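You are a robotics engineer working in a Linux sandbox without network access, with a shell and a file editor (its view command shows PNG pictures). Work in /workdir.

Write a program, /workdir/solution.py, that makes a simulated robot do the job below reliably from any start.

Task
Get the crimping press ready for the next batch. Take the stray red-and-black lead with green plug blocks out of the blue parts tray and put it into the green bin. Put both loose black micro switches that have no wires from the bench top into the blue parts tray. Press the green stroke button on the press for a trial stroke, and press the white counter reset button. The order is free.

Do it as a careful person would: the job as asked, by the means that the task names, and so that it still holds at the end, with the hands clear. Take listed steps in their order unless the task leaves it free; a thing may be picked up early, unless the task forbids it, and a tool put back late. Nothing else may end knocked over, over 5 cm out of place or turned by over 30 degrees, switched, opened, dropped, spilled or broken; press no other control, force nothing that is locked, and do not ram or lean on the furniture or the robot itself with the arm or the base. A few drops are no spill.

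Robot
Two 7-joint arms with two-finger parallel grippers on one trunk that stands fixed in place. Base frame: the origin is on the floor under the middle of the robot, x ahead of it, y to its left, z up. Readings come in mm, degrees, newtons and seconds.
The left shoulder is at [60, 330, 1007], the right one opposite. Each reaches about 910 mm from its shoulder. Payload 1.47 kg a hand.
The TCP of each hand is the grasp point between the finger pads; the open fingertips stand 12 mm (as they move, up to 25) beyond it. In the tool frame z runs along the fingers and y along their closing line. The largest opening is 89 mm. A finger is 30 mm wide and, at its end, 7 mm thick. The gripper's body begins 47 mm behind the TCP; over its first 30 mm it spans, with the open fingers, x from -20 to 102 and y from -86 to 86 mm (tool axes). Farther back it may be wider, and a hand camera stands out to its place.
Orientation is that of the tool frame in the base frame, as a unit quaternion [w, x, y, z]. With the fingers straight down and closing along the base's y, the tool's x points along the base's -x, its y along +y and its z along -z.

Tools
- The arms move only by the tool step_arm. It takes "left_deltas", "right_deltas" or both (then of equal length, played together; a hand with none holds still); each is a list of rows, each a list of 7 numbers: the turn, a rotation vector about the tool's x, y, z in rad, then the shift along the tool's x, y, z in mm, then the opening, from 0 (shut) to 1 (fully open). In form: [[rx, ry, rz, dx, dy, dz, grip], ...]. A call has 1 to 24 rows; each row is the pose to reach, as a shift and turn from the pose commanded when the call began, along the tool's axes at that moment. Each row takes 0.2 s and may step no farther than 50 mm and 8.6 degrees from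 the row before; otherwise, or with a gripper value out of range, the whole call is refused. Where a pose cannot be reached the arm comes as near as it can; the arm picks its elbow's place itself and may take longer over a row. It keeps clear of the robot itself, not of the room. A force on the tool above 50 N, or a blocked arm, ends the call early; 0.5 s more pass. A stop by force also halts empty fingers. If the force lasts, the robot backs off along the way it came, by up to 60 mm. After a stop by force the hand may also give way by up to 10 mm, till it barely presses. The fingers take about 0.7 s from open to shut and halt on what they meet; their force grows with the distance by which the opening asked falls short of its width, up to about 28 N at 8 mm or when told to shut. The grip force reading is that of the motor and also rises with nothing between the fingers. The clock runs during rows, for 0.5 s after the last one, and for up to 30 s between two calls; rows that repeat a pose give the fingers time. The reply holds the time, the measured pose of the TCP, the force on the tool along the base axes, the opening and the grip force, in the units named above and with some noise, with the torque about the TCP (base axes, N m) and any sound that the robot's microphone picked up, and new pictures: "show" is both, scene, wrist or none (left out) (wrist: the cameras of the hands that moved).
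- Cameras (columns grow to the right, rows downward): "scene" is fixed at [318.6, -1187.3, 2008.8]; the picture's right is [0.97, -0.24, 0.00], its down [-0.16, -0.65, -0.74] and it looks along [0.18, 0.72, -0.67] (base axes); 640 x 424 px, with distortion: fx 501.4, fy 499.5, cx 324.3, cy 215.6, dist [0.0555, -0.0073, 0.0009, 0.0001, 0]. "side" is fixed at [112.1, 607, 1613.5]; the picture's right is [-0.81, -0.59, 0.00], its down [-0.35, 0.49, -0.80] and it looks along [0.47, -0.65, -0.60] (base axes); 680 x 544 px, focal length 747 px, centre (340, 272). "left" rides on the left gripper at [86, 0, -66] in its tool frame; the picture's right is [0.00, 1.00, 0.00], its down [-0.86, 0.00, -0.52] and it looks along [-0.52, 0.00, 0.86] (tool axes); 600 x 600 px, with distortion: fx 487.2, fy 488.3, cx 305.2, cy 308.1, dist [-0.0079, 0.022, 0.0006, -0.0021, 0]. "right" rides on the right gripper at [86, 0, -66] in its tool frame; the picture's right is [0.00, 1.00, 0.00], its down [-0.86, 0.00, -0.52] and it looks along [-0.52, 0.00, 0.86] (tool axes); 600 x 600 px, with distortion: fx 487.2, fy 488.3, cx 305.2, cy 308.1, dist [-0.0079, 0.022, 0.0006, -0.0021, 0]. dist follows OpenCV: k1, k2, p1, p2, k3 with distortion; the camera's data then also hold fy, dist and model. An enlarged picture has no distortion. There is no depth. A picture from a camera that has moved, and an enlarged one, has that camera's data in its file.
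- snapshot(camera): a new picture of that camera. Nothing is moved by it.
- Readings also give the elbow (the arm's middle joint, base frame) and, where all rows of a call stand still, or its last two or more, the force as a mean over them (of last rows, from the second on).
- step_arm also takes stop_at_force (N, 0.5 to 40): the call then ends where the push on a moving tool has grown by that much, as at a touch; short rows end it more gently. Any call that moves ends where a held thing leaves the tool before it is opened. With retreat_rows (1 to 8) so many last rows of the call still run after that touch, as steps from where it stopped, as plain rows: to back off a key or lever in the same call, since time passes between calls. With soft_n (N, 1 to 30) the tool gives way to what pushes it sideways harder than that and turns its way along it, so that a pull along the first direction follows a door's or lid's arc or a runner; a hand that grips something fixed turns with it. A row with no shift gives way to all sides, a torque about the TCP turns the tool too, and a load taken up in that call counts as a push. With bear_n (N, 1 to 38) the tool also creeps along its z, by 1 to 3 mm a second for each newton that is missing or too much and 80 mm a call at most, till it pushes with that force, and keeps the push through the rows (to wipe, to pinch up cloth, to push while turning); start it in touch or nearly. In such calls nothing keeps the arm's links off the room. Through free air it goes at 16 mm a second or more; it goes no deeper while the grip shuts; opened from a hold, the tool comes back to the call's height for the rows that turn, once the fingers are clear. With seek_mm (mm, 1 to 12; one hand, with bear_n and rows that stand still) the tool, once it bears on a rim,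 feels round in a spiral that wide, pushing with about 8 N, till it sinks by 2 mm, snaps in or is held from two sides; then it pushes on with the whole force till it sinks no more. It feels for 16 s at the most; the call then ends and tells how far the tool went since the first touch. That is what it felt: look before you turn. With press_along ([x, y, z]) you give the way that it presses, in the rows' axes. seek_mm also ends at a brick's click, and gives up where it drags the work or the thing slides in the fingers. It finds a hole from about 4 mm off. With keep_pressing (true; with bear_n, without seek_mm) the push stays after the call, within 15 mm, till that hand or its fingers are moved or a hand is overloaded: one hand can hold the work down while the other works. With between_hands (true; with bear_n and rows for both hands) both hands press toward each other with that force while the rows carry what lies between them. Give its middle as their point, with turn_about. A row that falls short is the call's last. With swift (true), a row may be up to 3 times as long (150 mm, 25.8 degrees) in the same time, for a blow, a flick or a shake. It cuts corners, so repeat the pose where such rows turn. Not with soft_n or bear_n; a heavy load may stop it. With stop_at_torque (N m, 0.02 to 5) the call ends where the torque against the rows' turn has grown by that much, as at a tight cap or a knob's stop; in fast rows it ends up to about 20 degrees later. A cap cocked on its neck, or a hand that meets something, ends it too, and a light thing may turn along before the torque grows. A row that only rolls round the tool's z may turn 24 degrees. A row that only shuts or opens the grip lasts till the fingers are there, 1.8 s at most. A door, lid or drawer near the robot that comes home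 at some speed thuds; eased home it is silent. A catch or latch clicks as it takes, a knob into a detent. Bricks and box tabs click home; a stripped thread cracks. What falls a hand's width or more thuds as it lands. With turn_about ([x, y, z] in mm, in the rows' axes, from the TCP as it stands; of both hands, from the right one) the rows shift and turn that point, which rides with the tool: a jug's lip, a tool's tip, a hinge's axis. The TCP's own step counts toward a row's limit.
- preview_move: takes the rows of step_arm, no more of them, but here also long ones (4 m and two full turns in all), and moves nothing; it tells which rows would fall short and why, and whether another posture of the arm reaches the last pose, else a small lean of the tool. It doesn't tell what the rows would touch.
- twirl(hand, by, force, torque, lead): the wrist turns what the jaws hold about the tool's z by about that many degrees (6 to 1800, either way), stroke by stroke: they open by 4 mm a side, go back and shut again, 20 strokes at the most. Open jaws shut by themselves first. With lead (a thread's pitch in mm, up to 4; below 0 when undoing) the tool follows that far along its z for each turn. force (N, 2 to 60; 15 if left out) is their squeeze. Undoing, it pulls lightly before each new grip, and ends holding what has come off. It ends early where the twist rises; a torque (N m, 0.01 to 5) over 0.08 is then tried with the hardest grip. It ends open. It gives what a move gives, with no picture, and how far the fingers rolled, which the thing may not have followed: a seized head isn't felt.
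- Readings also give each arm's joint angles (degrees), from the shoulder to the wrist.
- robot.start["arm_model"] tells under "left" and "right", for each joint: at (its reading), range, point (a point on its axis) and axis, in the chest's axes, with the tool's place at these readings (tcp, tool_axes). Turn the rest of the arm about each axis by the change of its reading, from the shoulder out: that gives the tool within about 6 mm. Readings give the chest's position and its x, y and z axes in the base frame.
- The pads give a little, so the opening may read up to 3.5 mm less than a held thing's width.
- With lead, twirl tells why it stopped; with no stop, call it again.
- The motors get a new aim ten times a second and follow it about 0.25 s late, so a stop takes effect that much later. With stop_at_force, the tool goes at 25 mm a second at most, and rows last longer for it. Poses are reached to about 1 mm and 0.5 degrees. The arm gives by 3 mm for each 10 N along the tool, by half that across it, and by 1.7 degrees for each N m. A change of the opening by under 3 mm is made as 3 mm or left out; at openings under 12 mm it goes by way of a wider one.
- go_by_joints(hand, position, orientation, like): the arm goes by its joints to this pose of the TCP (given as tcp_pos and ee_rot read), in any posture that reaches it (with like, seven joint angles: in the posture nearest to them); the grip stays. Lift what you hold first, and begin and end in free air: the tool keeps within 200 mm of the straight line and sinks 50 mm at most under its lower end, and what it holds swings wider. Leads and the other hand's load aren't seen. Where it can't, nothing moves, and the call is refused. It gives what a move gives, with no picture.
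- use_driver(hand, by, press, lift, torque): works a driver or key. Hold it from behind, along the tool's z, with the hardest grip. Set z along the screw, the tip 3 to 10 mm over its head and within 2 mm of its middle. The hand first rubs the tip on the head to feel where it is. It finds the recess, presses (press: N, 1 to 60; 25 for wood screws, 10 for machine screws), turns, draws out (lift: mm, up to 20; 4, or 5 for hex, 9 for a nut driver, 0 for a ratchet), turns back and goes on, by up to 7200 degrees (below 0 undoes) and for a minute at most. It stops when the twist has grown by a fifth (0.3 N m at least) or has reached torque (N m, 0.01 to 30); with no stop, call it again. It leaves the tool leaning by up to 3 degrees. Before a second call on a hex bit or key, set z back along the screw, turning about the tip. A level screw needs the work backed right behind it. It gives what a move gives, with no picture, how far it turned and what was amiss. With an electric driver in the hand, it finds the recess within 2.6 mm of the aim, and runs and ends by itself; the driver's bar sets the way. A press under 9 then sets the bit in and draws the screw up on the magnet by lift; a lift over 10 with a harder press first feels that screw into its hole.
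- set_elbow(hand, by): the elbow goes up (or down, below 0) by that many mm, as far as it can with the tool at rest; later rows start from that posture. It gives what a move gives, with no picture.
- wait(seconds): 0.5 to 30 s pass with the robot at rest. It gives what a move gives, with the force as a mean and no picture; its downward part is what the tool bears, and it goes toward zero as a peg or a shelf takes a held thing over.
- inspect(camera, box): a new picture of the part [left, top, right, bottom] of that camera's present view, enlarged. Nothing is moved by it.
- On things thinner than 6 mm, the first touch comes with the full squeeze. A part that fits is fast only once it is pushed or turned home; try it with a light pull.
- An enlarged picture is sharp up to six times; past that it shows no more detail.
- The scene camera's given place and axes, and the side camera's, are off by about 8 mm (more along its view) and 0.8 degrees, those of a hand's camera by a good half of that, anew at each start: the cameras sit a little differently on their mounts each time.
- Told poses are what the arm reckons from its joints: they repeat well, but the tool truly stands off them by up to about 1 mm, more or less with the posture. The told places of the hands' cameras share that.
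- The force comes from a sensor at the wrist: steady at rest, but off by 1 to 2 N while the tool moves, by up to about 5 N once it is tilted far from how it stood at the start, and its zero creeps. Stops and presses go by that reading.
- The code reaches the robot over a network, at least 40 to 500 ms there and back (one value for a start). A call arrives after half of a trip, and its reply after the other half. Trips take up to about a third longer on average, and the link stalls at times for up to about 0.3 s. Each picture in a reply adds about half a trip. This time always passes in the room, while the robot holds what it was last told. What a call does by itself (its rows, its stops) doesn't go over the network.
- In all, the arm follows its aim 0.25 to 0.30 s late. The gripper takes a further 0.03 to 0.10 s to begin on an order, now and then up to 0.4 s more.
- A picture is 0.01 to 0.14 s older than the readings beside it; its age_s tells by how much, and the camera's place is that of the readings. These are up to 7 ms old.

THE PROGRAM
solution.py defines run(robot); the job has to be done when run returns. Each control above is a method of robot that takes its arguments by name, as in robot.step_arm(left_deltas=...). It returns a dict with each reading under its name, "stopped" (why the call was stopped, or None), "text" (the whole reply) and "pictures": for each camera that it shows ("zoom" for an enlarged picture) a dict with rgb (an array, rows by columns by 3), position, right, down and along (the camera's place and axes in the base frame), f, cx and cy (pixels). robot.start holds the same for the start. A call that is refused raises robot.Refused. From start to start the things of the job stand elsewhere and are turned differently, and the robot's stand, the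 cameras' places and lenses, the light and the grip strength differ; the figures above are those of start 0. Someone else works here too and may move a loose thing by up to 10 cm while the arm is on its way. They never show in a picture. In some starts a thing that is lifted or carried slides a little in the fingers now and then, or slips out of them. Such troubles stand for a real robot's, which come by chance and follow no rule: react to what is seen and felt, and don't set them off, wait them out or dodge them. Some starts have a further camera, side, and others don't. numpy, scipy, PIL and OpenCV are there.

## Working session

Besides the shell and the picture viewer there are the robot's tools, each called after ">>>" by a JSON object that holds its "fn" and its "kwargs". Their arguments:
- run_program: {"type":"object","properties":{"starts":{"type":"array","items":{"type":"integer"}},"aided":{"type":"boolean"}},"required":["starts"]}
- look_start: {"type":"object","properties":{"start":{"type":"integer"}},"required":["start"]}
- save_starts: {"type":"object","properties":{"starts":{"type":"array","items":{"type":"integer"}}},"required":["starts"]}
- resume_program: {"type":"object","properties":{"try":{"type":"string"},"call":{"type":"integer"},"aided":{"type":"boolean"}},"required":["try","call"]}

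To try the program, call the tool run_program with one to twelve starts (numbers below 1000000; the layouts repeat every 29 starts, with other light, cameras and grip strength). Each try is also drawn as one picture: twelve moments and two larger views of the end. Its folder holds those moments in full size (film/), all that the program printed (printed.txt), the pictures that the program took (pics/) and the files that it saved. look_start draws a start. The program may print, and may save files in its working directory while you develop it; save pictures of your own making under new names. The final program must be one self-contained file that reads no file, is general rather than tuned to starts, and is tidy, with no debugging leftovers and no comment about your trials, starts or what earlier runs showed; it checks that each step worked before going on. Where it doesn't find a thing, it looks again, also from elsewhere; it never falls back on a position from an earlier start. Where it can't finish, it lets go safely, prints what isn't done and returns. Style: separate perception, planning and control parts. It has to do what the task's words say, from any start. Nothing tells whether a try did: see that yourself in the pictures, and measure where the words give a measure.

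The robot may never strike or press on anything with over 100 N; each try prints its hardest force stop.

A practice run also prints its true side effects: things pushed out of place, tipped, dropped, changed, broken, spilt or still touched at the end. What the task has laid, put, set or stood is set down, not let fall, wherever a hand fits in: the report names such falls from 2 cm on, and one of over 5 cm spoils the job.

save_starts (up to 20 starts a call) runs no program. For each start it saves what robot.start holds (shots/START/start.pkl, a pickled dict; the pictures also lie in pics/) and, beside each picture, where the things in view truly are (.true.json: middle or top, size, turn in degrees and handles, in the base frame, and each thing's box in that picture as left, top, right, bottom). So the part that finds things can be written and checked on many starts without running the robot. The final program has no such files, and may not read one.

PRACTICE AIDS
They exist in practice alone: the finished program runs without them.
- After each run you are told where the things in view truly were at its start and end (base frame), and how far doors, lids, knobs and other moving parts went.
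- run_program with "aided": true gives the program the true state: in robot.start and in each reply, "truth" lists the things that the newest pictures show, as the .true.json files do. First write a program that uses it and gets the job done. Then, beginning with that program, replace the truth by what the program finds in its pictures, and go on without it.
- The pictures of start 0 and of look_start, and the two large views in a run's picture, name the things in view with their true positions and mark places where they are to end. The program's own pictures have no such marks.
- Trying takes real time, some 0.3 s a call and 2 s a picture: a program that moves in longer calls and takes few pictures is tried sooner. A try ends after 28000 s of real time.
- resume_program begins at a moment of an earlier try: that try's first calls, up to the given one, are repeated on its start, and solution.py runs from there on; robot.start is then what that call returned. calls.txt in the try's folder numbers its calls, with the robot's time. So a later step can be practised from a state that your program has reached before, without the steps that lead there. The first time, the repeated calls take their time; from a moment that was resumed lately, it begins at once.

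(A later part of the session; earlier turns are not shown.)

```bash
cd /workdir && cat src/80_control.py src/85_pressjob.py
```

```text
# ======================================================================================
# Control: an arm
# ======================================================================================

class Arm:
    """One arm: straight and guarded moves, its gripper and its camera."""

    def __init__(self, robot, side, rest_roll):
        self.robot, self.side = robot, side
        start = robot.start
        shoulder = np.array(start["arm_model"][side]["point"][0]) @ np.array(start["chest axes"])
        self.reach = Reach(shoulder + start["chest position"], rest_roll)
        self.mount = np.zeros(6)
        self.opening = FULL_OPENING
        self._read(start)

    def _read(self, reply):
        axes = Rotation.from_quat(np.roll(reply[f"{self.side}_ee_rot"], -1)).as_matrix()
        self.pose = Pose.from_axes(reply[f"{self.side}_tcp_pos"], axes)
        self.joints = reply[f"{self.side}_joint angles"]
        self.width = reply[f"{self.side}_gripper_width"]
        self.force = np.array(reply[f"{self.side}_contact_force"])
        self.stopped = reply["stopped"]
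        self.heard = str(reply.get("heard", ""))

    def _play(self, poses, openings=None, **options):
        axes = self.pose.axes
        rows = [[*Rotation.from_matrix(axes.T @ pose.axes).as_rotvec(),
                 *((pose.position - self.pose.position) @ axes), opening / FULL_OPENING]
                for pose, opening in zip(poses, openings or [self.opening] * len(poses))]
        self._read(self.robot.step_arm(**{f"{self.side}_deltas": np.array(rows).tolist()}, **options))

    def miss(self, pose):
        turn = Rotation.from_matrix(self.pose.axes.T @ pose.axes).magnitude()
        return max(np.linalg.norm(pose.position - self.pose.position), 100 * turn)

    def move(self, goal, stride=45.0, tolerance=6.0):
        """Go straight to a pose. False if the move was stopped or fell short."""
        for _ in range(3):
            while len(poses := self.reach.between(self.pose, goal, stride)) > 22:
                self._play(poses[:22])
                if self.stopped or self.miss(poses[21]) > 25:
                    return False
            self._play(poses)
            if self.stopped or self.miss(goal) <= tolerance:
                break
        return not self.stopped and self.miss(goal) < 6.0

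    def feel(self, goal, force, stride=2.0):
        """Go slowly toward a pose. True if something was met on the way, or a load was lost."""
        poses = self.reach.between(self.pose, goal, stride)
        for first in range(0, len(poses), 24):
            self._play(poses[first:first + 24], stop_at_force=force)
            if self.stopped:
                return True
        return False

    def touch(self, goal, rise, stride=1.2):
        """Feel toward a pose, then ease off until the tool is `rise` clear of what it met."""
        way, unloaded = unit(goal.position - self.pose.position), self.force
        if self.feel(goal, 2.5, stride):
            self.nudge(-way * (rise + GIVE * max((unloaded - self.force) @ way, 0.0)))

    @property
    def is_empty(self):
        return self.width < 3.0

    def nudge(self, shift):
        """Shift the aim by a little, whatever holds the tool back, and let the force settle."""
        self._play([self.pose.shifted(shift)] * 3)

    def set_opening(self, opening):
        self.opening = float(np.clip(opening, 0.0, FULL_OPENING))
        self._play([self.pose] * 3)

    def grip(self, width):
        """Shut the fingers on a thing of about that width, by small steps until they are on it."""
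        openings = [*np.arange(self.opening - 3.2, max(width - 4.0, 0.0), -3.2), 0.0, 0.0, 0.0]
        self.opening = 0.0
        self._play([self.pose] * len(openings), openings)

    @property
    def twist(self):
        """Of the upper arm. It builds up over straight moves, and uses up the shoulder's range."""
        return rad(abs(self.joints[2]))

    def untwist(self):
        """Go by the joints to the rest posture, with the tool ending where it is."""
        orientation = np.roll(Rotation.from_matrix(self.pose.axes).as_quat(), 1)
        with suppress(self.robot.Refused):
            self._read(self.robot.go_by_joints(hand=self.side, position=self.pose.position.tolist(),
                                               orientation=orientation.tolist(), like=REST_POSTURE))

    def look(self):
        picture = self.robot.snapshot(camera=self.side)["pictures"][self.side]
        view = View(picture, self.mount)
        view.hidden = hand_mask(view, self.pose, self.width)
        return view

    def zoom(self, view, point, half_width):
        """An enlarged picture around a point. `view` must have been taken from the present pose."""
        half = view.focal[0] * half_width / ((point - view.origin) @ view.axes[:, 2])
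        half = int(np.clip(half, 50, view.size.min() / 2))
        centre = np.clip(np.round(view.project(point)), half, view.size - half).astype(int)
        box = [*(centre - half).tolist(), *(centre + half).tolist()]
        close = View(self.robot.inspect(camera=self.side, box=box)["pictures"]["zoom"], self.mount)
        close.hidden = hand_mask(close, self.pose, self.width, margin=20)
        return close


# ======================================================================================
# Control: the press's buttons
# ======================================================================================

class Unfinished(Exception):
    """A step could not be done."""


class PressJob:
    """Finds the panel with the left hand and presses its two buttons."""

    STANDOFF = 45.0

    def __init__(self, robot):
        self.arm = Arm(robot, "left", rest_roll=np.pi)
        self.panel = None

    @staticmethod
    def _facing(position, pitch, turn=0.0, roll=0.0):
        """Fingers ahead, `pitch` below level, with the camera under them."""
        return Pose(np.asarray(position, float), np.pi + turn + roll, (np.pi / 2 - pitch) * heading(turn))

    def _go(self, pose, **options):
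        if not self.arm.move(pose, **options):
            raise Unfinished("the left arm could not get to its pose")

    def _search(self):
        """Look ahead from one place after another; yields rough places of the stroke button."""
        shoulder = self.arm.reach.shoulder
        for y, z in ((-60, 175), (-170, 175), (70, 175), (-60, 100), (-60, 250)):
            self.arm.move(self._facing(shoulder + [280, y, z], rad(31)))
            found = controls_in(self.arm.look())
            if found is not None:
                yield found[0]

    def find_panel(self):
        for rough in self._search():
            pictures = [self.arm.look().picture]
            x = self.arm.pose.position[0]
            for y, z, turn, roll in ((-45, 50, 12, -20), (95, 50, -15, -25), (25, 110, 0, 10)):
                position = [x + 25, rough[1] + y, rough[2] + z]
                self.arm.move(self._facing(position, rad(31 + (z - 50) / 4), rad(turn), rad(roll)))
                pictures.append(self.arm.look().picture)
            self.arm.mount, _ = calibrate(pictures, heading(0.0))
            self.panel = locate_panel([View(picture, self.arm.mount) for picture in pictures])
            if self.panel is not None:
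                return
        raise Unfinished("the press's panel was not found")

    def _before(self, button, distance):
        """The pose with the shut fingertips at a distance in front of a button's face."""
        pose = self._facing(button, 0.0, self.panel.press.yaw)
        return pose.backed(BUTTON_HEIGHT + tip_length(0.0) + distance)

    def _read_counter(self):
        self._go(self._before(self.panel.stroke + 5 * UP, 80.0))
        return counter_digits(self.arm.look(), self.panel)

    def _push(self, button):
        """Touch a button and push it home by small steps. True if it clicked."""
        arm = self.arm
        self._go(self._before(button, self.STANDOFF))
        self._go(self._before(button, 12.0), stride=15.0, tolerance=1.5)
        inward, unloaded = arm.pose.axes[:, 2], arm.force
        arm.feel(self._before(button, -10.0), force=1.5, stride=1.0)
        clicked, limit = False, 42.0
        for _ in range(24):
            push = (unloaded - arm.force) @ inward
            if "click" in arm.heard and not clicked:
                clicked, limit = True, min(limit, push + 5.0)
            if push > limit:
                break
            arm.nudge(inward)
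        self._go(self._before(button, self.STANDOFF), stride=15.0)
        return clicked

    def trial_stroke(self):
        self.arm.set_opening(0.0)
        before = self._read_counter()
        for _ in range(3):
            clicked = self._push(self.panel.stroke)
            if counter_changed(before, self._read_counter()) or clicked:
                return
        raise Unfinished("the trial stroke did not happen")

    def reset_counter(self):
        for _ in range(3):
            clicked = self._push(self.panel.reset)
            if counter_is_zero(self._read_counter()) or clicked:
                return
        raise Unfinished("the counter was not reset")

    def park(self):
        shoulder, position = self.arm.reach.shoulder, self.arm.pose.position
        self.arm.move(self._facing([shoulder[0] + 290, position[1], shoulder[2] + 175], rad(35)))
        self.arm.move(self._facing(shoulder + [230, 110, 200], rad(55)))
```

```bash
cd /workdir && mkdir -p backup/015 && cp src/*.py solution.py backup/015/ && grep -c "harness" solution.py; md5sum solution.py
```

```text
0
f5325653f4503ff445415d4ad0fe875b  solution.py
```

>>> {"fn": "run_program", "kwargs": {"starts": [146,147,148,150,152,153,159,161,165,166,167,172]}}

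```text
start 146: the program ran to its end; ended at 305 s after 150 calls; force stops 0; side effects: none; picture: runs/015_start146/film.png
truly, at the start (base frame, mm): ferrite of the front lead middle [721.0, -20.0, 822.0], turned -66.0 degrees; parts bin middle [528.0, -431.0, 812.0], turned -10.0 degrees; spare micro switch middle [528.0, -50.0, 753.0], turned 50.0 degrees; parts tray middle [754.0, 11.0, 790.0], turned -78.0 degrees; spare micro switch middle [529.0, -223.0, 753.0], turned -105.0 degrees; stroke button middle [610.0, 248.0, 1128.0], slid to -0.0 (shut 0.0, open 4.0); press power switch middle [606.0, 349.0, 1128.0], turned to 90.0 degrees (shut 0.0, open 90.0); terminal reel middle [569.0, 350.0, 1500.0], turned to 0.0 degrees (shut -190.0, open 360.0); press ram middle [619.0, 287.0, 944.0], slid to 0.0 (shut 0.0, open 30.0)
truly, at the end (base frame, mm): ferrite of the front lead middle [532.0, -430.0, 761.0], turned -112.0 degrees; parts bin middle [528.0, -431.0, 812.0], turned -10.0 degrees; spare micro switch middle [706.0, -80.0, 818.0], turned 50.0 degrees; parts tray middle [754.0, 11.0, 790.0], turned -78.0 degrees; spare micro switch middle [757.0, -102.0, 818.0], turned -106.0 degrees; stroke button middle [610.0, 248.0, 1128.0], slid to -0.0 (shut 0.0, open 4.0); counter reset button middle [610.0, 298.0, 1128.0], slid to -0.0 (shut 0.0, open 4.0); press power switch middle [606.0, 349.0, 1128.0], turned to 90.0 degrees (shut 0.0, open 90.0); terminal reel middle [569.0, 350.0, 1500.0], turned to 0.0 degrees (shut -190.0, open 360.0); press ram middle [619.0, 287.0, 944.0], slid to 0.0 (shut 0.0, open 30.0)
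truly, parts that move: stroke button slides from 0 (shut) to 4 (open) mm: -0 at the start, -0 to 4 on the way, -0 at the end; press power switch turns from 0 (shut) to 90 (open) degrees: 90 at the start, 90 to 90 on the way, 90 at the end; terminal reel turns from -190 (shut) to 360 (open) degrees: 0 at the start, 0 to 0 on the way, 0 at the end; press ram slides from 0 (shut) to 30 (open) mm: 0 at the start, 0 to 0 on the way, 0 at the end; counter reset button slides from 0 (shut) to 4 (open) mm: -0 at the start, -0 to 4 on the way, -0 at the end; sixteenth switch lever turns from 0 (shut) to 16 (open) degrees: -0 at the start, -0 to -0 on the way, -0 at the end; spent carrier strip turns from -25 (shut) to 40 (open) degrees: -23.7 at the start, -23.7 to -23.7 on the way, -23.7 at the end; ninth switch lever turns from 0 (shut) to 16 (open) degrees: -0 at the start, -0 to -0 on the way, -0 at the end
The press is ready.

start 147: the program ran to its end; ended at 307 s after 161 calls; force stops 0; side effects: none; picture: runs/015_start147/film.png
truly, at the start (base frame, mm): ferrite of the front lead middle [724.0, -116.0, 822.0], turned -74.0 degrees; parts bin middle [463.0, -450.0, 812.0], turned -179.0 degrees; spare micro switch middle [487.0, -184.0, 753.0], turned 56.0 degrees; parts tray middle [755.0, -89.0, 790.0], turned -78.0 degrees; spare micro switch middle [689.0, -408.0, 753.0], turned -33.0 degrees; stroke button middle [610.0, 148.0, 1128.0], slid to -0.0 (shut 0.0, open 4.0); press power switch middle [606.0, 249.0, 1128.0], turned to 90.0 degrees (shut 0.0, open 90.0); terminal reel middle [569.0, 250.0, 1500.0], turned to 0.0 degrees (shut -190.0, open 360.0); press ram middle [619.0, 187.0, 944.0], slid to 0.0 (shut 0.0, open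 30.0)
truly, at the end (base frame, mm): ferrite of the front lead middle [463.0, -452.0, 761.0], turned 79.0 degrees; parts bin middle [463.0, -450.0, 813.0], turned -179.0 degrees; spare micro switch middle [705.0, -142.0, 818.0], turned 56.0 degrees; parts tray middle [755.0, -89.0, 790.0], turned -78.0 degrees; spare micro switch middle [718.0, -211.0, 818.0], turned -32.0 degrees; stroke button middle [610.0, 148.0, 1128.0], slid to -0.0 (shut 0.0, open 4.0); counter reset button middle [610.0, 198.0, 1128.0], slid to -0.0 (shut 0.0, open 4.0); press power switch middle [606.0, 249.0, 1128.0], turned to 90.0 degrees (shut 0.0, open 90.0); plug block middle [418.0, -360.0, 761.0], turned 101.0 degrees; plug block middle [432.0, -375.0, 758.0], turned 126.0 degrees; black wire middle [443.0, -405.0, 758.0]; red wire middle [455.0, -410.0, 758.0]; black wire middle [446.0, -488.0, 759.0]; tenth switch lever middle [441.0, -179.0, 753.0], turned to -0.0 degrees (shut 0.0, open 16.0); red wire middle [450.0, -493.0, 758.0]; micro switch middle [444.0, -166.0, 755.0], turned -105.0 degrees
truly, parts that move: stroke button slides from 0 (shut) to 4 (open) mm: -0 at the start, -0 to 4 on the way, -0 at the end; press power switch turns from 0 (shut) to 90 (open) degrees: 90 at the start, 90 to 90 on the way, 90 at the end; terminal reel turns from -190 (shut) to 360 (open) degrees: 0 at the start, 0 to 0 on the way, 0 at the end; press ram slides from 0 (shut) to 30 (open) mm: 0 at the start, 0 to 0 on the way, 0 at the end; counter reset button slides from 0 (shut) to 4 (open) mm: -0 at the start, -0 to 4 on the way, -0 at the end; sixteenth switch lever turns from 0 (shut) to 16 (open) degrees: -0 at the start, -0 to -0 on the way, -0 at the end; spent carrier strip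 turns from -25 (shut) to 40 (open) degrees: -23.7 at the start, -23.7 to -23.7 on the way, -23.7 at the end; ninth switch lever turns from 0 (shut) to 16 (open) degrees: -0 at the start, -0 to -0 on the way, -0 at the end
The press is ready.

start 148: the program ran to its end; ended at 333 s after 158 calls; force stops 0; side effects: none; picture: runs/015_start148/film.png
truly, at the start (base frame, mm): ferrite of the front lead middle [736.0, -3.0, 822.0], turned -81.0 degrees; parts bin middle [513.0, -557.0, 812.0], turned -162.0 degrees; spare micro switch middle [602.0, -340.0, 753.0], turned -93.0 degrees; parts tray middle [755.0, 11.0, 790.0], turned -78.0 degrees; spare micro switch middle [552.0, -335.0, 753.0], turned 147.0 degrees; stroke button middle [610.0, 248.0, 1128.0], slid to -0.0 (shut 0.0, open 4.0); counter reset button middle [610.0, 298.0, 1128.0], slid to -0.0 (shut 0.0, open 4.0); terminal reel middle [569.0, 350.0, 1500.0], turned to 0.0 degrees (shut -190.0, open 360.0); press power switch middle [606.0, 349.0, 1128.0], turned to 90.0 degrees (shut 0.0, open 90.0)
truly, at the end (base frame, mm): ferrite of the front lead middle [513.0, -560.0, 761.0], turned 97.0 degrees; parts bin middle [513.0, -557.0, 812.0], turned -162.0 degrees; spare micro switch middle [750.0, -64.0, 818.0], turned -92.0 degrees; parts tray middle [755.0, 11.0, 790.0], turned -78.0 degrees; spare micro switch middle [720.0, -109.0, 818.0], turned 148.0 degrees; stroke button middle [610.0, 248.0, 1128.0], slid to -0.0 (shut 0.0, open 4.0); counter reset button middle [610.0, 298.0, 1128.0], slid to -0.0 (shut 0.0, open 4.0); press power switch middle [606.0, 349.0, 1128.0], turned to 90.0 degrees (shut 0.0, open 90.0); terminal reel middle [569.0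, 350.0, 1500.0], turned to 0.0 degrees (shut -190.0, open 360.0); plug block middle [441.0, -486.0, 761.0], turned 119.0 degrees; plug block middle [460.0, -496.0, 758.0], turned 146.0 degrees; press ram middle [619.0, 287.0, 944.0], slid to 0.0 (shut 0.0, open 30.0)
truly, parts that move: stroke button slides from 0 (shut) to 4 (open) mm: -0 at the start, -0 to 4 on the way, -0 at the end; counter reset button slides from 0 (shut) to 4 (open) mm: -0 at the start, -0 to 4 on the way, -0 at the end; terminal reel turns from -190 (shut) to 360 (open) degrees: 0 at the start, 0 to 0 on the way, 0 at the end; press power switch turns from 0 (shut) to 90 (open) degrees: 90 at the start, 90 to 90 on the way, 90 at the end; press ram slides from 0 (shut) to 30 (open) mm: 0 at the start, 0 to 0 on the way, 0 at the end; sixteenth switch lever turns from 0 (shut) to 16 (open) degrees: -0 at the start, -0 to -0 on the way, -0 at the end; spent carrier strip turns from -25 (shut) to 40 (open) degrees: -23.7 at the start, -23.7 to -23.7 on the way, -23.7 at the end; ninth switch lever turns from 0 (shut) to 16 (open) degrees: -0 at the start, -0 to -0 on the way, -0 at the end
The press is ready.

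start 150: the program ran to its end; ended at 333 s after 184 calls; force stops 0; side effects: none; picture: runs/015_start150/film.png
truly, at the start (base frame, mm): ferrite of the front lead middle [724.0, 131.0, 822.0], turned -73.0 degrees; parts bin middle [536.0, -391.0, 812.0], turned -29.0 degrees; spare micro switch middle [450.0, 175.0, 753.0], turned 90.0 degrees; parts tray middle [754.0, 161.0, 790.0], turned -79.0 degrees; spare micro switch middle [537.0, -194.0, 753.0], turned 135.0 degrees; stroke button middle [610.0, 398.0, 1128.0], slid to -0.0 (shut 0.0, open 4.0); counter reset button middle [610.0, 448.0, 1128.0], slid to -0.0 (shut 0.0, open 4.0)
truly, at the end (base frame, mm): ferrite of the front lead middle [541.0, -390.0, 761.0], turned -131.0 degrees; parts bin middle [536.0, -391.0, 812.0], turned -29.0 degrees; spare micro switch middle [705.0, 122.0, 818.0], turned 90.0 degrees; parts tray middle [754.0, 161.0, 790.0], turned -79.0 degrees; spare micro switch middle [717.0, 39.0, 818.0], turned 138.0 degrees; stroke button middle [610.0, 398.0, 1128.0], slid to -0.0 (shut 0.0, open 4.0); counter reset button middle [610.0, 448.0, 1128.0], slid to -0.0 (shut 0.0, open 4.0); press power switch middle [606.0, 499.0, 1128.0], turned to 90.0 degrees (shut 0.0, open 90.0); terminal reel middle [569.0, 500.0, 1500.0], turned to 0.0 degrees (shut -190.0, open 360.0); press ram middle [619.0, 437.0, 944.0], slid to 0.0 (shut 0.0, open 30.0); red wire middle [526.0, -431.0, 758.0]; black wire middle [534.0, -441.0, 758.0]
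truly, parts that move: stroke button slides from 0 (shut) to 4 (open) mm: -0 at the start, -0 to 4 on the way, -0 at the end; counter reset button slides from 0 (shut) to 4 (open) mm: -0 at the start, -0 to 4 on the way, -0 at the end; press power switch turns from 0 (shut) to 90 (open) degrees: 90 at the start, 90 to 90 on the way, 90 at the end; press ram slides from 0 (shut) to 30 (open) mm: 0 at the start, 0 to 0 on the way, 0 at the end; sixteenth switch lever turns from 0 (shut) to 16 (open) degrees: -0 at the start, -0 to -0 on the way, -0 at the end; ninth switch lever turns from 0 (shut) to 16 (open) degrees: -0 at the start, -0 to -0 on the way, -0 at the end; terminal reel turns from -190 (shut) to 360 (open) degrees: 0 at the start, 0 to 0 on the way, 0 at the end; spent carrier strip turns from -25 (shut) to 40 (open) degrees: -23.7 at the start, -23.7 to -23.7 on the way, -23.7 at the end
The press is ready.

start 152: the program ran to its end; ended at 339 s after 166 calls; force stops 0; side effects: none; picture: runs/015_start152/film.png
truly, at the start (base frame, mm): ferrite of the front lead middle [716.0, -120.0, 822.0], turned -71.0 degrees; parts bin middle [515.0, -506.0, 812.0], turned 78.0 degrees; spare micro switch middle [502.0, -145.0, 755.0], turned -151.0 degrees; parts tray middle [753.0, -89.0, 790.0], turned -79.0 degrees; spare micro switch middle [430.0, -361.0, 753.0], turned -45.0 degrees; stroke button middle [610.0, 148.0, 1128.0], slid to -0.0 (shut 0.0, open 4.0); press power switch middle [606.0, 249.0, 1128.0], turned to 90.0 degrees (shut 0.0, open 90.0); terminal reel middle [569.0, 250.0, 1500.0], turned to 0.0 degrees (shut -190.0, open 360.0); press ram middle [619.0, 187.0, 944.0], slid to 0.0 (shut 0.0, open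 30.0)
truly, at the end (base frame, mm): ferrite of the front lead middle [504.0, -505.0, 761.0], turned -24.0 degrees; parts bin middle [515.0, -506.0, 812.0], turned 78.0 degrees; spare micro switch middle [696.0, -100.0, 818.0], turned -152.0 degrees; parts tray middle [753.0, -89.0, 790.0], turned -79.0 degrees; spare micro switch middle [709.0, -205.0, 818.0], turned -45.0 degrees; stroke button middle [610.0, 148.0, 1128.0], slid to -0.0 (shut 0.0, open 4.0); counter reset button middle [610.0, 198.0, 1128.0], slid to -0.0 (shut 0.0, open 4.0); press power switch middle [606.0, 249.0, 1128.0], turned to 90.0 degrees (shut 0.0, open 90.0); black wire end of the front lead middle [451.0, -452.0, 755.0], turned 134.0 degrees; red wire end of the front lead middle [433.0, -468.0, 755.0], turned 165.0 degrees; black wire middle [473.0, -480.0, 759.0]; red wire middle [467.0, -483.0, 758.0]; tenth switch lever middle [457.0, -180.0, 753.0], turned to -0.0 degrees (shut 0.0, open 16.0); micro switch middle [458.0, -166.0, 755.0], turned -92.0 degrees; terminal reel middle [569.0, 250.0, 1500.0], turned to 0.0 degrees (shut -190.0, open 360.0); micro switch middle [518.0, -206.0, 753.0], turned -60.0 degrees
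truly, parts that move: stroke button slides from 0 (shut) to 4 (open) mm: -0 at the start, -0 to 4 on the way, -0 at the end; press power switch turns from 0 (shut) to 90 (open) degrees: 90 at the start, 90 to 90 on the way, 90 at the end; terminal reel turns from -190 (shut) to 360 (open) degrees: 0 at the start, 0 to 0 on the way, 0 at the end; press ram slides from 0 (shut) to 30 (open) mm: 0 at the start, 0 to 0 on the way, 0 at the end; counter reset button slides from 0 (shut) to 4 (open) mm: -0 at the start, -0 to 4 on the way, -0 at the end; sixteenth switch lever turns from 0 (shut) to 16 (open) degrees: -0 at the start, -0 to -0 on the way, -0 at the end; spent carrier strip turns from -25 (shut) to 40 (open) degrees: -23.7 at the start, -23.7 to -23.7 on the way, -23.7 at the end; ninth switch lever turns from 0 (shut) to 16 (open) degrees: -0 at the start, -0 to -0 on the way, -0 at the end
The press is ready.

start 153: the program ran to its end; ended at 1165 s after 590 calls; force stops 0; side effects: none; picture: runs/015_start153/film.png
truly, at the start (base frame, mm): ferrite of the front lead middle [674.0, -19.0, 822.0], turned -74.0 degrees; parts bin middle [452.0, -551.0, 812.0], turned -59.0 degrees; spare micro switch middle [425.0, -103.0, 753.0], turned -26.0 degrees; parts tray middle [705.0, 11.0, 790.0], turned -78.0 degrees; spare micro switch middle [432.0, 3.0, 760.0], turned -118.0 degrees; stroke button middle [560.0, 248.0, 1128.0], slid to -0.0 (shut 0.0, open 4.0); counter reset button middle [560.0, 298.0, 1128.0], slid to -0.0 (shut 0.0, open 4.0); terminal reel middle [519.0, 350.0, 1500.0], turned to 0.0 degrees (shut -190.0, open 360.0); press power switch middle [556.0, 349.0, 1128.0], turned to 90.0 degrees (shut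 0.0, open 90.0)
truly, at the end (base frame, mm): ferrite of the front lead middle [456.0, -550.0, 761.0], turned -161.0 degrees; parts bin middle [452.0, -551.0, 812.0], turned -59.0 degrees; spare micro switch middle [661.0, -74.0, 818.0], turned -27.0 degrees; parts tray middle [705.0, 11.0, 790.0], turned -78.0 degrees; spare micro switch middle [432.0, 3.0, 760.0], turned -118.0 degrees; stroke button middle [560.0, 248.0, 1128.0], slid to -0.0 (shut 0.0, open 4.0); counter reset button middle [560.0, 298.0, 1128.0], slid to -0.0 (shut 0.0, open 4.0); press power switch middle [556.0, 349.0, 1128.0], turned to 90.0 degrees (shut 0.0, open 90.0); terminal reel middle [519.0, 350.0, 1500.0], turned to 0.0 degrees (shut -190.0, open 360.0); press ram middle [569.0, 287.0, 944.0], slid to 0.0 (shut 0.0, open 30.0)
truly, parts that move: stroke button slides from 0 (shut) to 4 (open) mm: -0 at the start, -0 to 4 on the way, -0 at the end; counter reset button slides from 0 (shut) to 4 (open) mm: -0 at the start, -0 to 4 on the way, -0 at the end; terminal reel turns from -190 (shut) to 360 (open) degrees: 0 at the start, 0 to 0 on the way, 0 at the end; press power switch turns from 0 (shut) to 90 (open) degrees: 90 at the start, 90 to 90 on the way, 90 at the end; press ram slides from 0 (shut) to 30 (open) mm: 0 at the start, 0 to 0 on the way, 0 at the end; spent carrier strip turns from -25 (shut) to 40 (open) degrees: -23.7 at the start, -23.7 to -23.7 on the way, -23.7 at the end; ninth switch lever turns from 0 (shut) to 16 (open) degrees: -0 at the start, -0 to -0 on the way, -0 at the end; seventh switch lever turns from 0 (shut) to 16 (open) degrees: -0 at the start, -0 to -0 on the way, -0 at the end
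switch: the grasp missed
switch: no loose switch was found
switch: no loose switch was found
switch: no loose switch was found
switch: the grasp missed
switch: no loose switch was found
switch: no loose switch was found
Not done: the second switch into the tray (gave up after 7 attempts)

start 159: the program ran to its end; ended at 303 s after 156 calls; force stops 0; side effects: none; picture: runs/015_start159/film.png
truly, at the start (base frame, mm): ferrite of the front lead middle [723.0, -71.0, 822.0], turned -69.0 degrees; parts bin middle [527.0, -433.0, 812.0], turned -31.0 degrees; spare micro switch middle [545.0, -259.0, 753.0], turned 16.0 degrees; parts tray middle [754.0, -38.0, 790.0], turned -79.0 degrees; spare micro switch middle [424.0, -93.0, 753.0], turned 26.0 degrees; stroke button middle [610.0, 198.0, 1128.0], slid to -0.0 (shut 0.0, open 4.0); counter reset button middle [610.0, 248.0, 1128.0], slid to -0.0 (shut 0.0, open 4.0); press power switch middle [606.0, 299.0, 1128.0], turned to 90.0 degrees (shut 0.0, open 90.0); terminal reel middle [569.0, 300.0, 1500.0], turned to 0.0 degrees (shut -190.0, open 360.0); press ram middle [619.0, 237.0, 944.0], slid to 0.0 (shut 0.0, open 30.0)
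truly, at the end (base frame, mm): ferrite of the front lead middle [530.0, -434.0, 761.0], turned -132.0 degrees; parts bin middle [527.0, -433.0, 813.0], turned -31.0 degrees; spare micro switch middle [713.0, -155.0, 818.0], turned 18.0 degrees; parts tray middle [754.0, -38.0, 790.0], turned -79.0 degrees; spare micro switch middle [692.0, -51.0, 818.0], turned 26.0 degrees; stroke button middle [610.0, 198.0, 1128.0], slid to -0.0 (shut 0.0, open 4.0); counter reset button middle [610.0, 248.0, 1128.0], slid to -0.0 (shut 0.0, open 4.0); press power switch middle [606.0, 299.0, 1128.0], turned to 90.0 degrees (shut 0.0, open 90.0); terminal reel middle [569.0, 300.0, 1500.0], turned to 0.0 degrees (shut -190.0, open 360.0)
truly, parts that move: stroke button slides from 0 (shut) to 4 (open) mm: -0 at the start, -0 to 4 on the way, -0 at the end; counter reset button slides from 0 (shut) to 4 (open) mm: -0 at the start, -0 to 4 on the way, -0 at the end; press power switch turns from 0 (shut) to 90 (open) degrees: 90 at the start, 90 to 90 on the way, 90 at the end; terminal reel turns from -190 (shut) to 360 (open) degrees: 0 at the start, 0 to 0 on the way, 0 at the end; press ram slides from 0 (shut) to 30 (open) mm: 0 at the start, 0 to 0 on the way, 0 at the end; sixteenth switch lever turns from 0 (shut) to 16 (open) degrees: -0 at the start, -0 to -0 on the way, -0 at the end; spent carrier strip turns from -25 (shut) to 40 (open) degrees: -23.7 at the start, -23.7 to -23.7 on the way, -23.7 at the end; ninth switch lever turns from 0 (shut) to 16 (open) degrees: -0 at the start, -0 to -0 on the way, -0 at the end
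The press is ready.

start 161: the program ran to its end; ended at 352 s after 195 calls; force stops 0; side effects: none; picture: runs/015_start161/film.png
truly, at the start (base frame, mm): ferrite of the front lead middle [717.0, 130.0, 822.0], turned -74.0 degrees; parts bin middle [525.0, -363.0, 812.0], turned -172.0 degrees; spare micro switch middle [484.0, -204.0, 753.0], turned 65.0 degrees; parts tray middle [755.0, 161.0, 790.0], turned -78.0 degrees; spare micro switch middle [429.0, -31.0, 753.0], turned -97.0 degrees; stroke button middle [610.0, 398.0, 1128.0], slid to -0.0 (shut 0.0, open 4.0); counter reset button middle [610.0, 448.0, 1128.0], slid to -0.0 (shut 0.0, open 4.0); terminal reel middle [569.0, 500.0, 1500.0], turned to 0.0 degrees (shut -190.0, open 360.0); press power switch middle [606.0, 499.0, 1128.0], turned to 90.0 degrees (shut 0.0, open 90.0)
truly, at the end (base frame, mm): ferrite of the front lead middle [523.0, -369.0, 761.0], turned 86.0 degrees; parts bin middle [525.0, -363.0, 812.0], turned -172.0 degrees; spare micro switch middle [712.0, 122.0, 818.0], turned 64.0 degrees; parts tray middle [755.0, 161.0, 790.0], turned -78.0 degrees; spare micro switch middle [718.0, 41.0, 818.0], turned -99.0 degrees; stroke button middle [610.0, 398.0, 1128.0], slid to -0.0 (shut 0.0, open 4.0); counter reset button middle [610.0, 448.0, 1128.0], slid to -0.0 (shut 0.0, open 4.0); press power switch middle [606.0, 499.0, 1128.0], turned to 90.0 degrees (shut 0.0, open 90.0); terminal reel middle [569.0, 500.0, 1500.0], turned to 0.0 degrees (shut -190.0, open 360.0); plug block middle [467.0, -282.0, 761.0], turned 107.0 degrees; press ram middle [619.0, 437.0, 944.0], slid to 0.0 (shut 0.0, open 30.0)
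truly, parts that move: stroke button slides from 0 (shut) to 4 (open) mm: -0 at the start, -0 to 4 on the way, -0 at the end; counter reset button slides from 0 (shut) to 4 (open) mm: -0 at the start, -0 to 4 on the way, -0 at the end; terminal reel turns from -190 (shut) to 360 (open) degrees: 0 at the start, 0 to 0 on the way, 0 at the end; press power switch turns from 0 (shut) to 90 (open) degrees: 90 at the start, 90 to 90 on the way, 90 at the end; press ram slides from 0 (shut) to 30 (open) mm: 0 at the start, 0 to 0 on the way, 0 at the end; sixteenth switch lever turns from 0 (shut) to 16 (open) degrees: -0 at the start, -0 to -0 on the way, -0 at the end; ninth switch lever turns from 0 (shut) to 16 (open) degrees: -0 at the start, -0 to -0 on the way, -0 at the end; spent carrier strip turns from -25 (shut) to 40 (open) degrees: -23.7 at the start, -23.7 to -23.7 on the way, -23.7 at the end
The press is ready.

start 165: the program ran to its end; ended at 296 s after 151 calls; force stops 0; side effects: none; picture: runs/015_start165/film.png
truly, at the start (base frame, mm): ferrite of the front lead middle [717.0, -70.0, 822.0], turned -74.0 degrees; parts bin middle [504.0, -624.0, 812.0], turned -91.0 degrees; spare micro switch middle [432.0, -62.0, 753.0], turned 90.0 degrees; parts tray middle [753.0, -39.0, 790.0], turned -79.0 degrees; spare micro switch middle [612.0, -318.0, 753.0], turned 8.0 degrees; stroke button middle [610.0, 198.0, 1128.0], slid to -0.0 (shut 0.0, open 4.0); counter reset button middle [610.0, 248.0, 1128.0], slid to -0.0 (shut 0.0, open 4.0); press power switch middle [606.0, 299.0, 1128.0], turned to 90.0 degrees (shut 0.0, open 90.0); terminal reel middle [569.0, 300.0, 1500.0], turned to 0.0 degrees (shut -190.0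, open 360.0); press ram middle [619.0, 237.0, 944.0], slid to 0.0 (shut 0.0, open 30.0)
truly, at the end (base frame, mm): ferrite of the front lead middle [515.0, -627.0, 761.0], turned 168.0 degrees; parts bin middle [504.0, -624.0, 812.0], turned -91.0 degrees; spare micro switch middle [694.0, -52.0, 818.0], turned 90.0 degrees; parts tray middle [753.0, -39.0, 790.0], turned -79.0 degrees; spare micro switch middle [713.0, -159.0, 818.0], turned 8.0 degrees; stroke button middle [610.0, 198.0, 1128.0], slid to -0.0 (shut 0.0, open 4.0); counter reset button middle [610.0, 248.0, 1128.0], slid to -0.0 (shut 0.0, open 4.0); press power switch middle [606.0, 299.0, 1128.0], turned to 90.0 degrees (shut 0.0, open 90.0); terminal reel middle [569.0, 300.0, 1500.0], turned to 0.0 degrees (shut -190.0, open 360.0)
truly, parts that move: stroke button slides from 0 (shut) to 4 (open) mm: -0 at the start, -0 to 4 on the way, -0 at the end; counter reset button slides from 0 (shut) to 4 (open) mm: -0 at the start, -0 to 4 on the way, -0 at the end; press power switch turns from 0 (shut) to 90 (open) degrees: 90 at the start, 90 to 90 on the way, 90 at the end; terminal reel turns from -190 (shut) to 360 (open) degrees: 0 at the start, 0 to 0 on the way, 0 at the end; press ram slides from 0 (shut) to 30 (open) mm: 0 at the start, 0 to 0 on the way, 0 at the end; sixteenth switch lever turns from 0 (shut) to 16 (open) degrees: -0 at the start, -0 to -0 on the way, -0 at the end; spent carrier strip turns from -25 (shut) to 40 (open) degrees: -23.7 at the start, -23.7 to -23.7 on the way, -23.7 at the end; ninth switch lever turns from 0 (shut) to 16 (open) degrees: -0 at the start, -0 to -0 on the way, -0 at the end
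The press is ready.

start 166: the program ran to its end; ended at 311 s after 154 calls; force stops 0; side effects: none; picture: runs/015_start166/film.png
truly, at the start (base frame, mm): ferrite of the front lead middle [719.0, -21.0, 822.0], turned -73.0 degrees; parts bin middle [536.0, -588.0, 812.0], turned -126.0 degrees; spare micro switch middle [675.0, -262.0, 753.0], turned 100.0 degrees; parts tray middle [755.0, 11.0, 790.0], turned -78.0 degrees; spare micro switch middle [425.0, -76.0, 753.0], turned -15.0 degrees; stroke button middle [610.0, 248.0, 1128.0], slid to -0.0 (shut 0.0, open 4.0); counter reset button middle [610.0, 298.0, 1128.0], slid to -0.0 (shut 0.0, open 4.0); terminal reel middle [569.0, 350.0, 1500.0], turned to 0.0 degrees (shut -190.0, open 360.0); press power switch middle [606.0, 349.0, 1128.0], turned to 90.0 degrees (shut 0.0, open 90.0)
truly, at the end (base frame, mm): ferrite of the front lead middle [538.0, -592.0, 761.0], turned 132.0 degrees; parts bin middle [536.0, -588.0, 812.0], turned -126.0 degrees; spare micro switch middle [719.0, -110.0, 818.0], turned 100.0 degrees; parts tray middle [755.0, 11.0, 790.0], turned -78.0 degrees; spare micro switch middle [700.0, -2.0, 818.0], turned -16.0 degrees; stroke button middle [610.0, 248.0, 1128.0], slid to -0.0 (shut 0.0, open 4.0); counter reset button middle [610.0, 298.0, 1128.0], slid to -0.0 (shut 0.0, open 4.0); press power switch middle [606.0, 349.0, 1128.0], turned to 90.0 degrees (shut 0.0, open 90.0); terminal reel middle [569.0, 350.0, 1500.0], turned to 0.0 degrees (shut -190.0, open 360.0); press ram middle [619.0, 287.0, 944.0], slid to 0.0 (shut 0.0, open 30.0)
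truly, parts that move: stroke button slides from 0 (shut) to 4 (open) mm: -0 at the start, -0 to 4 on the way, -0 at the end; counter reset button slides from 0 (shut) to 4 (open) mm: -0 at the start, -0 to 4 on the way, -0 at the end; terminal reel turns from -190 (shut) to 360 (open) degrees: 0 at the start, 0 to 0 on the way, 0 at the end; press power switch turns from 0 (shut) to 90 (open) degrees: 90 at the start, 90 to 90 on the way, 90 at the end; press ram slides from 0 (shut) to 30 (open) mm: 0 at the start, 0 to 0 on the way, 0 at the end; sixteenth switch lever turns from 0 (shut) to 16 (open) degrees: -0 at the start, -0 to -0 on the way, -0 at the end; spent carrier strip turns from -25 (shut) to 40 (open) degrees: -23.7 at the start, -23.7 to -23.7 on the way, -23.7 at the end; ninth switch lever turns from 0 (shut) to 16 (open) degrees: -0 at the start, -0 to -0 on the way, -0 at the end
The press is ready.

start 167: the program ran to its end; ended at 296 s after 155 calls; force stops 0; side effects: none; picture: runs/015_start167/film.png
truly, at the start (base frame, mm): ferrite of the front lead middle [724.0, -18.0, 822.0], turned -72.0 degrees; parts bin middle [545.0, -435.0, 812.0], turned -112.0 degrees; spare micro switch middle [492.0, -53.0, 753.0], turned -26.0 degrees; parts tray middle [755.0, 11.0, 790.0], turned -78.0 degrees; spare micro switch middle [428.0, -205.0, 753.0], turned 66.0 degrees; stroke button middle [610.0, 248.0, 1128.0], slid to -0.0 (shut 0.0, open 4.0); counter reset button middle [610.0, 298.0, 1128.0], slid to -0.0 (shut 0.0, open 4.0); press power switch middle [606.0, 349.0, 1128.0], turned to 90.0 degrees (shut 0.0, open 90.0); terminal reel middle [569.0, 350.0, 1500.0], turned to 0.0 degrees (shut -190.0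, open 360.0); press ram middle [619.0, 287.0, 944.0], slid to 0.0 (shut 0.0, open 30.0)
truly, at the end (base frame, mm): ferrite of the front lead middle [547.0, -439.0, 761.0], turned 146.0 degrees; parts bin middle [545.0, -435.0, 812.0], turned -112.0 degrees; spare micro switch middle [695.0, -2.0, 818.0], turned -26.0 degrees; parts tray middle [755.0, 11.0, 790.0], turned -78.0 degrees; spare micro switch middle [718.0, -112.0, 818.0], turned 66.0 degrees; stroke button middle [610.0, 248.0, 1128.0], slid to -0.0 (shut 0.0, open 4.0); counter reset button middle [610.0, 298.0, 1128.0], slid to -0.0 (shut 0.0, open 4.0); press power switch middle [606.0, 349.0, 1128.0], turned to 90.0 degrees (shut 0.0, open 90.0); terminal reel middle [569.0, 350.0, 1500.0], turned to 0.0 degrees (shut -190.0, open 360.0); plug block middle [444.0, -445.0, 761.0], turned 168.0 degrees; plug block middle [463.0, -437.0, 758.0], turned -167.0 degrees; press ram middle [619.0, 287.0, 944.0], slid to 0.0 (shut 0.0, open 30.0)
truly, parts that move: stroke button slides from 0 (shut) to 4 (open) mm: -0 at the start, -0 to 4 on the way, -0 at the end; counter reset button slides from 0 (shut) to 4 (open) mm: -0 at the start, -0 to 4 on the way, -0 at the end; press power switch turns from 0 (shut) to 90 (open) degrees: 90 at the start, 90 to 90 on the way, 90 at the end; terminal reel turns from -190 (shut) to 360 (open) degrees: 0 at the start, 0 to 0 on the way, 0 at the end; press ram slides from 0 (shut) to 30 (open) mm: 0 at the start, 0 to 29.9 on the way, 0 at the end; sixteenth switch lever turns from 0 (shut) to 16 (open) degrees: -0 at the start, -0 to -0 on the way, -0 at the end; spent carrier strip turns from -25 (shut) to 40 (open) degrees: -23.7 at the start, -23.7 to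 -23.7 on the way, -23.7 at the end; ninth switch lever turns from 0 (shut) to 16 (open) degrees: -0 at the start, -0 to -0 on the way, -0 at the end
The press is ready.

start 172: the program ran to its end; ended at 317 s after 165 calls; force stops 0; side effects: none; picture: runs/015_start172/film.png
truly, at the start (base frame, mm): ferrite of the front lead middle [720.0, -71.0, 822.0], turned -66.0 degrees; parts bin middle [539.0, -555.0, 812.0], turned 179.0 degrees; spare micro switch middle [444.0, -82.0, 753.0], turned 58.0 degrees; parts tray middle [753.0, -39.0, 790.0], turned -79.0 degrees; spare micro switch middle [452.0, -331.0, 753.0], turned -83.0 degrees; stroke button middle [610.0, 198.0, 1128.0], slid to -0.0 (shut 0.0, open 4.0); counter reset button middle [610.0, 248.0, 1128.0], slid to -0.0 (shut 0.0, open 4.0); press power switch middle [606.0, 299.0, 1128.0], turned to 90.0 degrees (shut 0.0, open 90.0); terminal reel middle [569.0, 300.0, 1500.0], turned to 0.0 degrees (shut -190.0, open 360.0); press ram middle [619.0, 237.0, 944.0], slid to 0.0 (shut 0.0, open 30.0)
truly, at the end (base frame, mm): ferrite of the front lead middle [538.0, -542.0, 761.0], turned -103.0 degrees; parts bin middle [539.0, -555.0, 812.0], turned 179.0 degrees; spare micro switch middle [697.0, -49.0, 818.0], turned 58.0 degrees; parts tray middle [753.0, -39.0, 790.0], turned -79.0 degrees; spare micro switch middle [715.0, -158.0, 818.0], turned -82.0 degrees; stroke button middle [610.0, 198.0, 1128.0], slid to -0.0 (shut 0.0, open 4.0); counter reset button middle [610.0, 248.0, 1128.0], slid to -0.0 (shut 0.0, open 4.0); press power switch middle [606.0, 299.0, 1128.0], turned to 90.0 degrees (shut 0.0, open 90.0); terminal reel middle [569.0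, 300.0, 1500.0], turned to 0.0 degrees (shut -190.0, open 360.0)
truly, parts that move: stroke button slides from 0 (shut) to 4 (open) mm: -0 at the start, -0 to 4 on the way, -0 at the end; counter reset button slides from 0 (shut) to 4 (open) mm: -0 at the start, -0 to 4 on the way, -0 at the end; press power switch turns from 0 (shut) to 90 (open) degrees: 90 at the start, 90 to 90 on the way, 90 at the end; terminal reel turns from -190 (shut) to 360 (open) degrees: 0 at the start, 0 to 0 on the way, 0 at the end; press ram slides from 0 (shut) to 30 (open) mm: 0 at the start, 0 to 0 on the way, 0 at the end; sixteenth switch lever turns from 0 (shut) to 16 (open) degrees: -0 at the start, -0 to -0 on the way, -0 at the end; spent carrier strip turns from -25 (shut) to 40 (open) degrees: -23.7 at the start, -23.7 to -23.7 on the way, -23.7 at the end; ninth switch lever turns from 0 (shut) to 16 (open) degrees: -0 at the start, -0 to -0 on the way, -0 at the end
The press is ready.
```

```bash
cd /workdir; ls runs/015_start153 | head; ls runs/015_start153/pics | wc -l; ls runs/015_start153/pics | head -30; head -40 runs/015_start167/calls.txt | cut -c1-200; echo; head -40 runs/015_start166/calls.txt | cut -c1-200
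```

```text
calls.txt
film
film.png
pics
printed.txt
solution.py
594
000_left.json
000_left.png
000_right.json
000_right.png
000_scene.json
000_scene.png
000_side.json
000_side.png
002_left.json
002_left.png
003_left.json
003_left.png
005_left.json
005_left.png
008_left.json
008_left.png
010_left.json
010_left.png
014_left.json
014_left.png
029_left.json
029_left.png
048_left.json
048_left.png
058_right.json
058_right.png
060_right.json
060_right.png
063_right.json
063_right.png
1 2.4 s step_arm
2 2.5 s snapshot
3 2.7 s snapshot
4 3.9 s step_arm
5 4.0 s snapshot
6 6.5 s step_arm
7 6.5 s snapshot
8 9.4 s step_arm
9 9.4 s snapshot
10 13.8 s step_arm
11 16.0 s step_arm
12 16.1 s snapshot
13 17.0 s step_arm
14 18.2 s step_arm
15 22.1 s step_arm
16 23.3 s step_arm
17 24.5 s step_arm
18 25.7 s step_arm
19 26.9 s step_arm
20 28.1 s step_arm
21 29.3 s step_arm
22 30.5 s step_arm
23 31.9 s step_arm
24 32.7 s step_arm
25 32.8 s snapshot
26 33.8 s step_arm
27 35.0 s step_arm
28 38.8 s step_arm
29 40.0 s step_arm
30 41.1 s step_arm
31 42.4 s step_arm
32 43.5 s step_arm
33 44.8 s step_arm
34 46.0 s step_arm
35 47.1 s step_arm
36 48.4 s step_arm
37 49.5 s step_arm
38 50.8 s step_arm
39 52.2 s step_arm
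40 53.1 s step_arm

1 2.5 s step_arm
2 2.7 s snapshot
3 3.0 s snapshot
4 4.5 s step_arm
5 4.7 s snapshot
6 7.3 s step_arm
7 7.5 s snapshot
8 10.6 s step_arm
9 10.7 s snapshot
10 14.9 s step_arm
11 17.2 s step_arm
12 17.6 s snapshot
13 18.8 s step_arm
14 20.1 s step_arm
15 23.5 s step_arm
16 24.9 s step_arm
17 26.3 s step_arm
18 27.7 s step_arm
19 29.0 s step_arm
20 30.3 s step_arm
21 31.7 s step_arm
22 33.0 s step_arm
23 34.5 s step_arm
24 35.5 s step_arm
25 35.7 s snapshot
26 36.9 s step_arm
27 38.2 s step_arm
28 42.0 s step_arm
29 43.3 s step_arm
30 44.6 s step_arm
31 46.0 s step_arm
32 47.3 s step_arm
33 48.6 s step_arm
34 50.0 s step_arm
35 51.3 s step_arm
36 52.7 s step_arm
37 54.0 s step_arm
38 55.5 s step_arm
39 56.7 s step_arm
40 56.9 s snapshot
```

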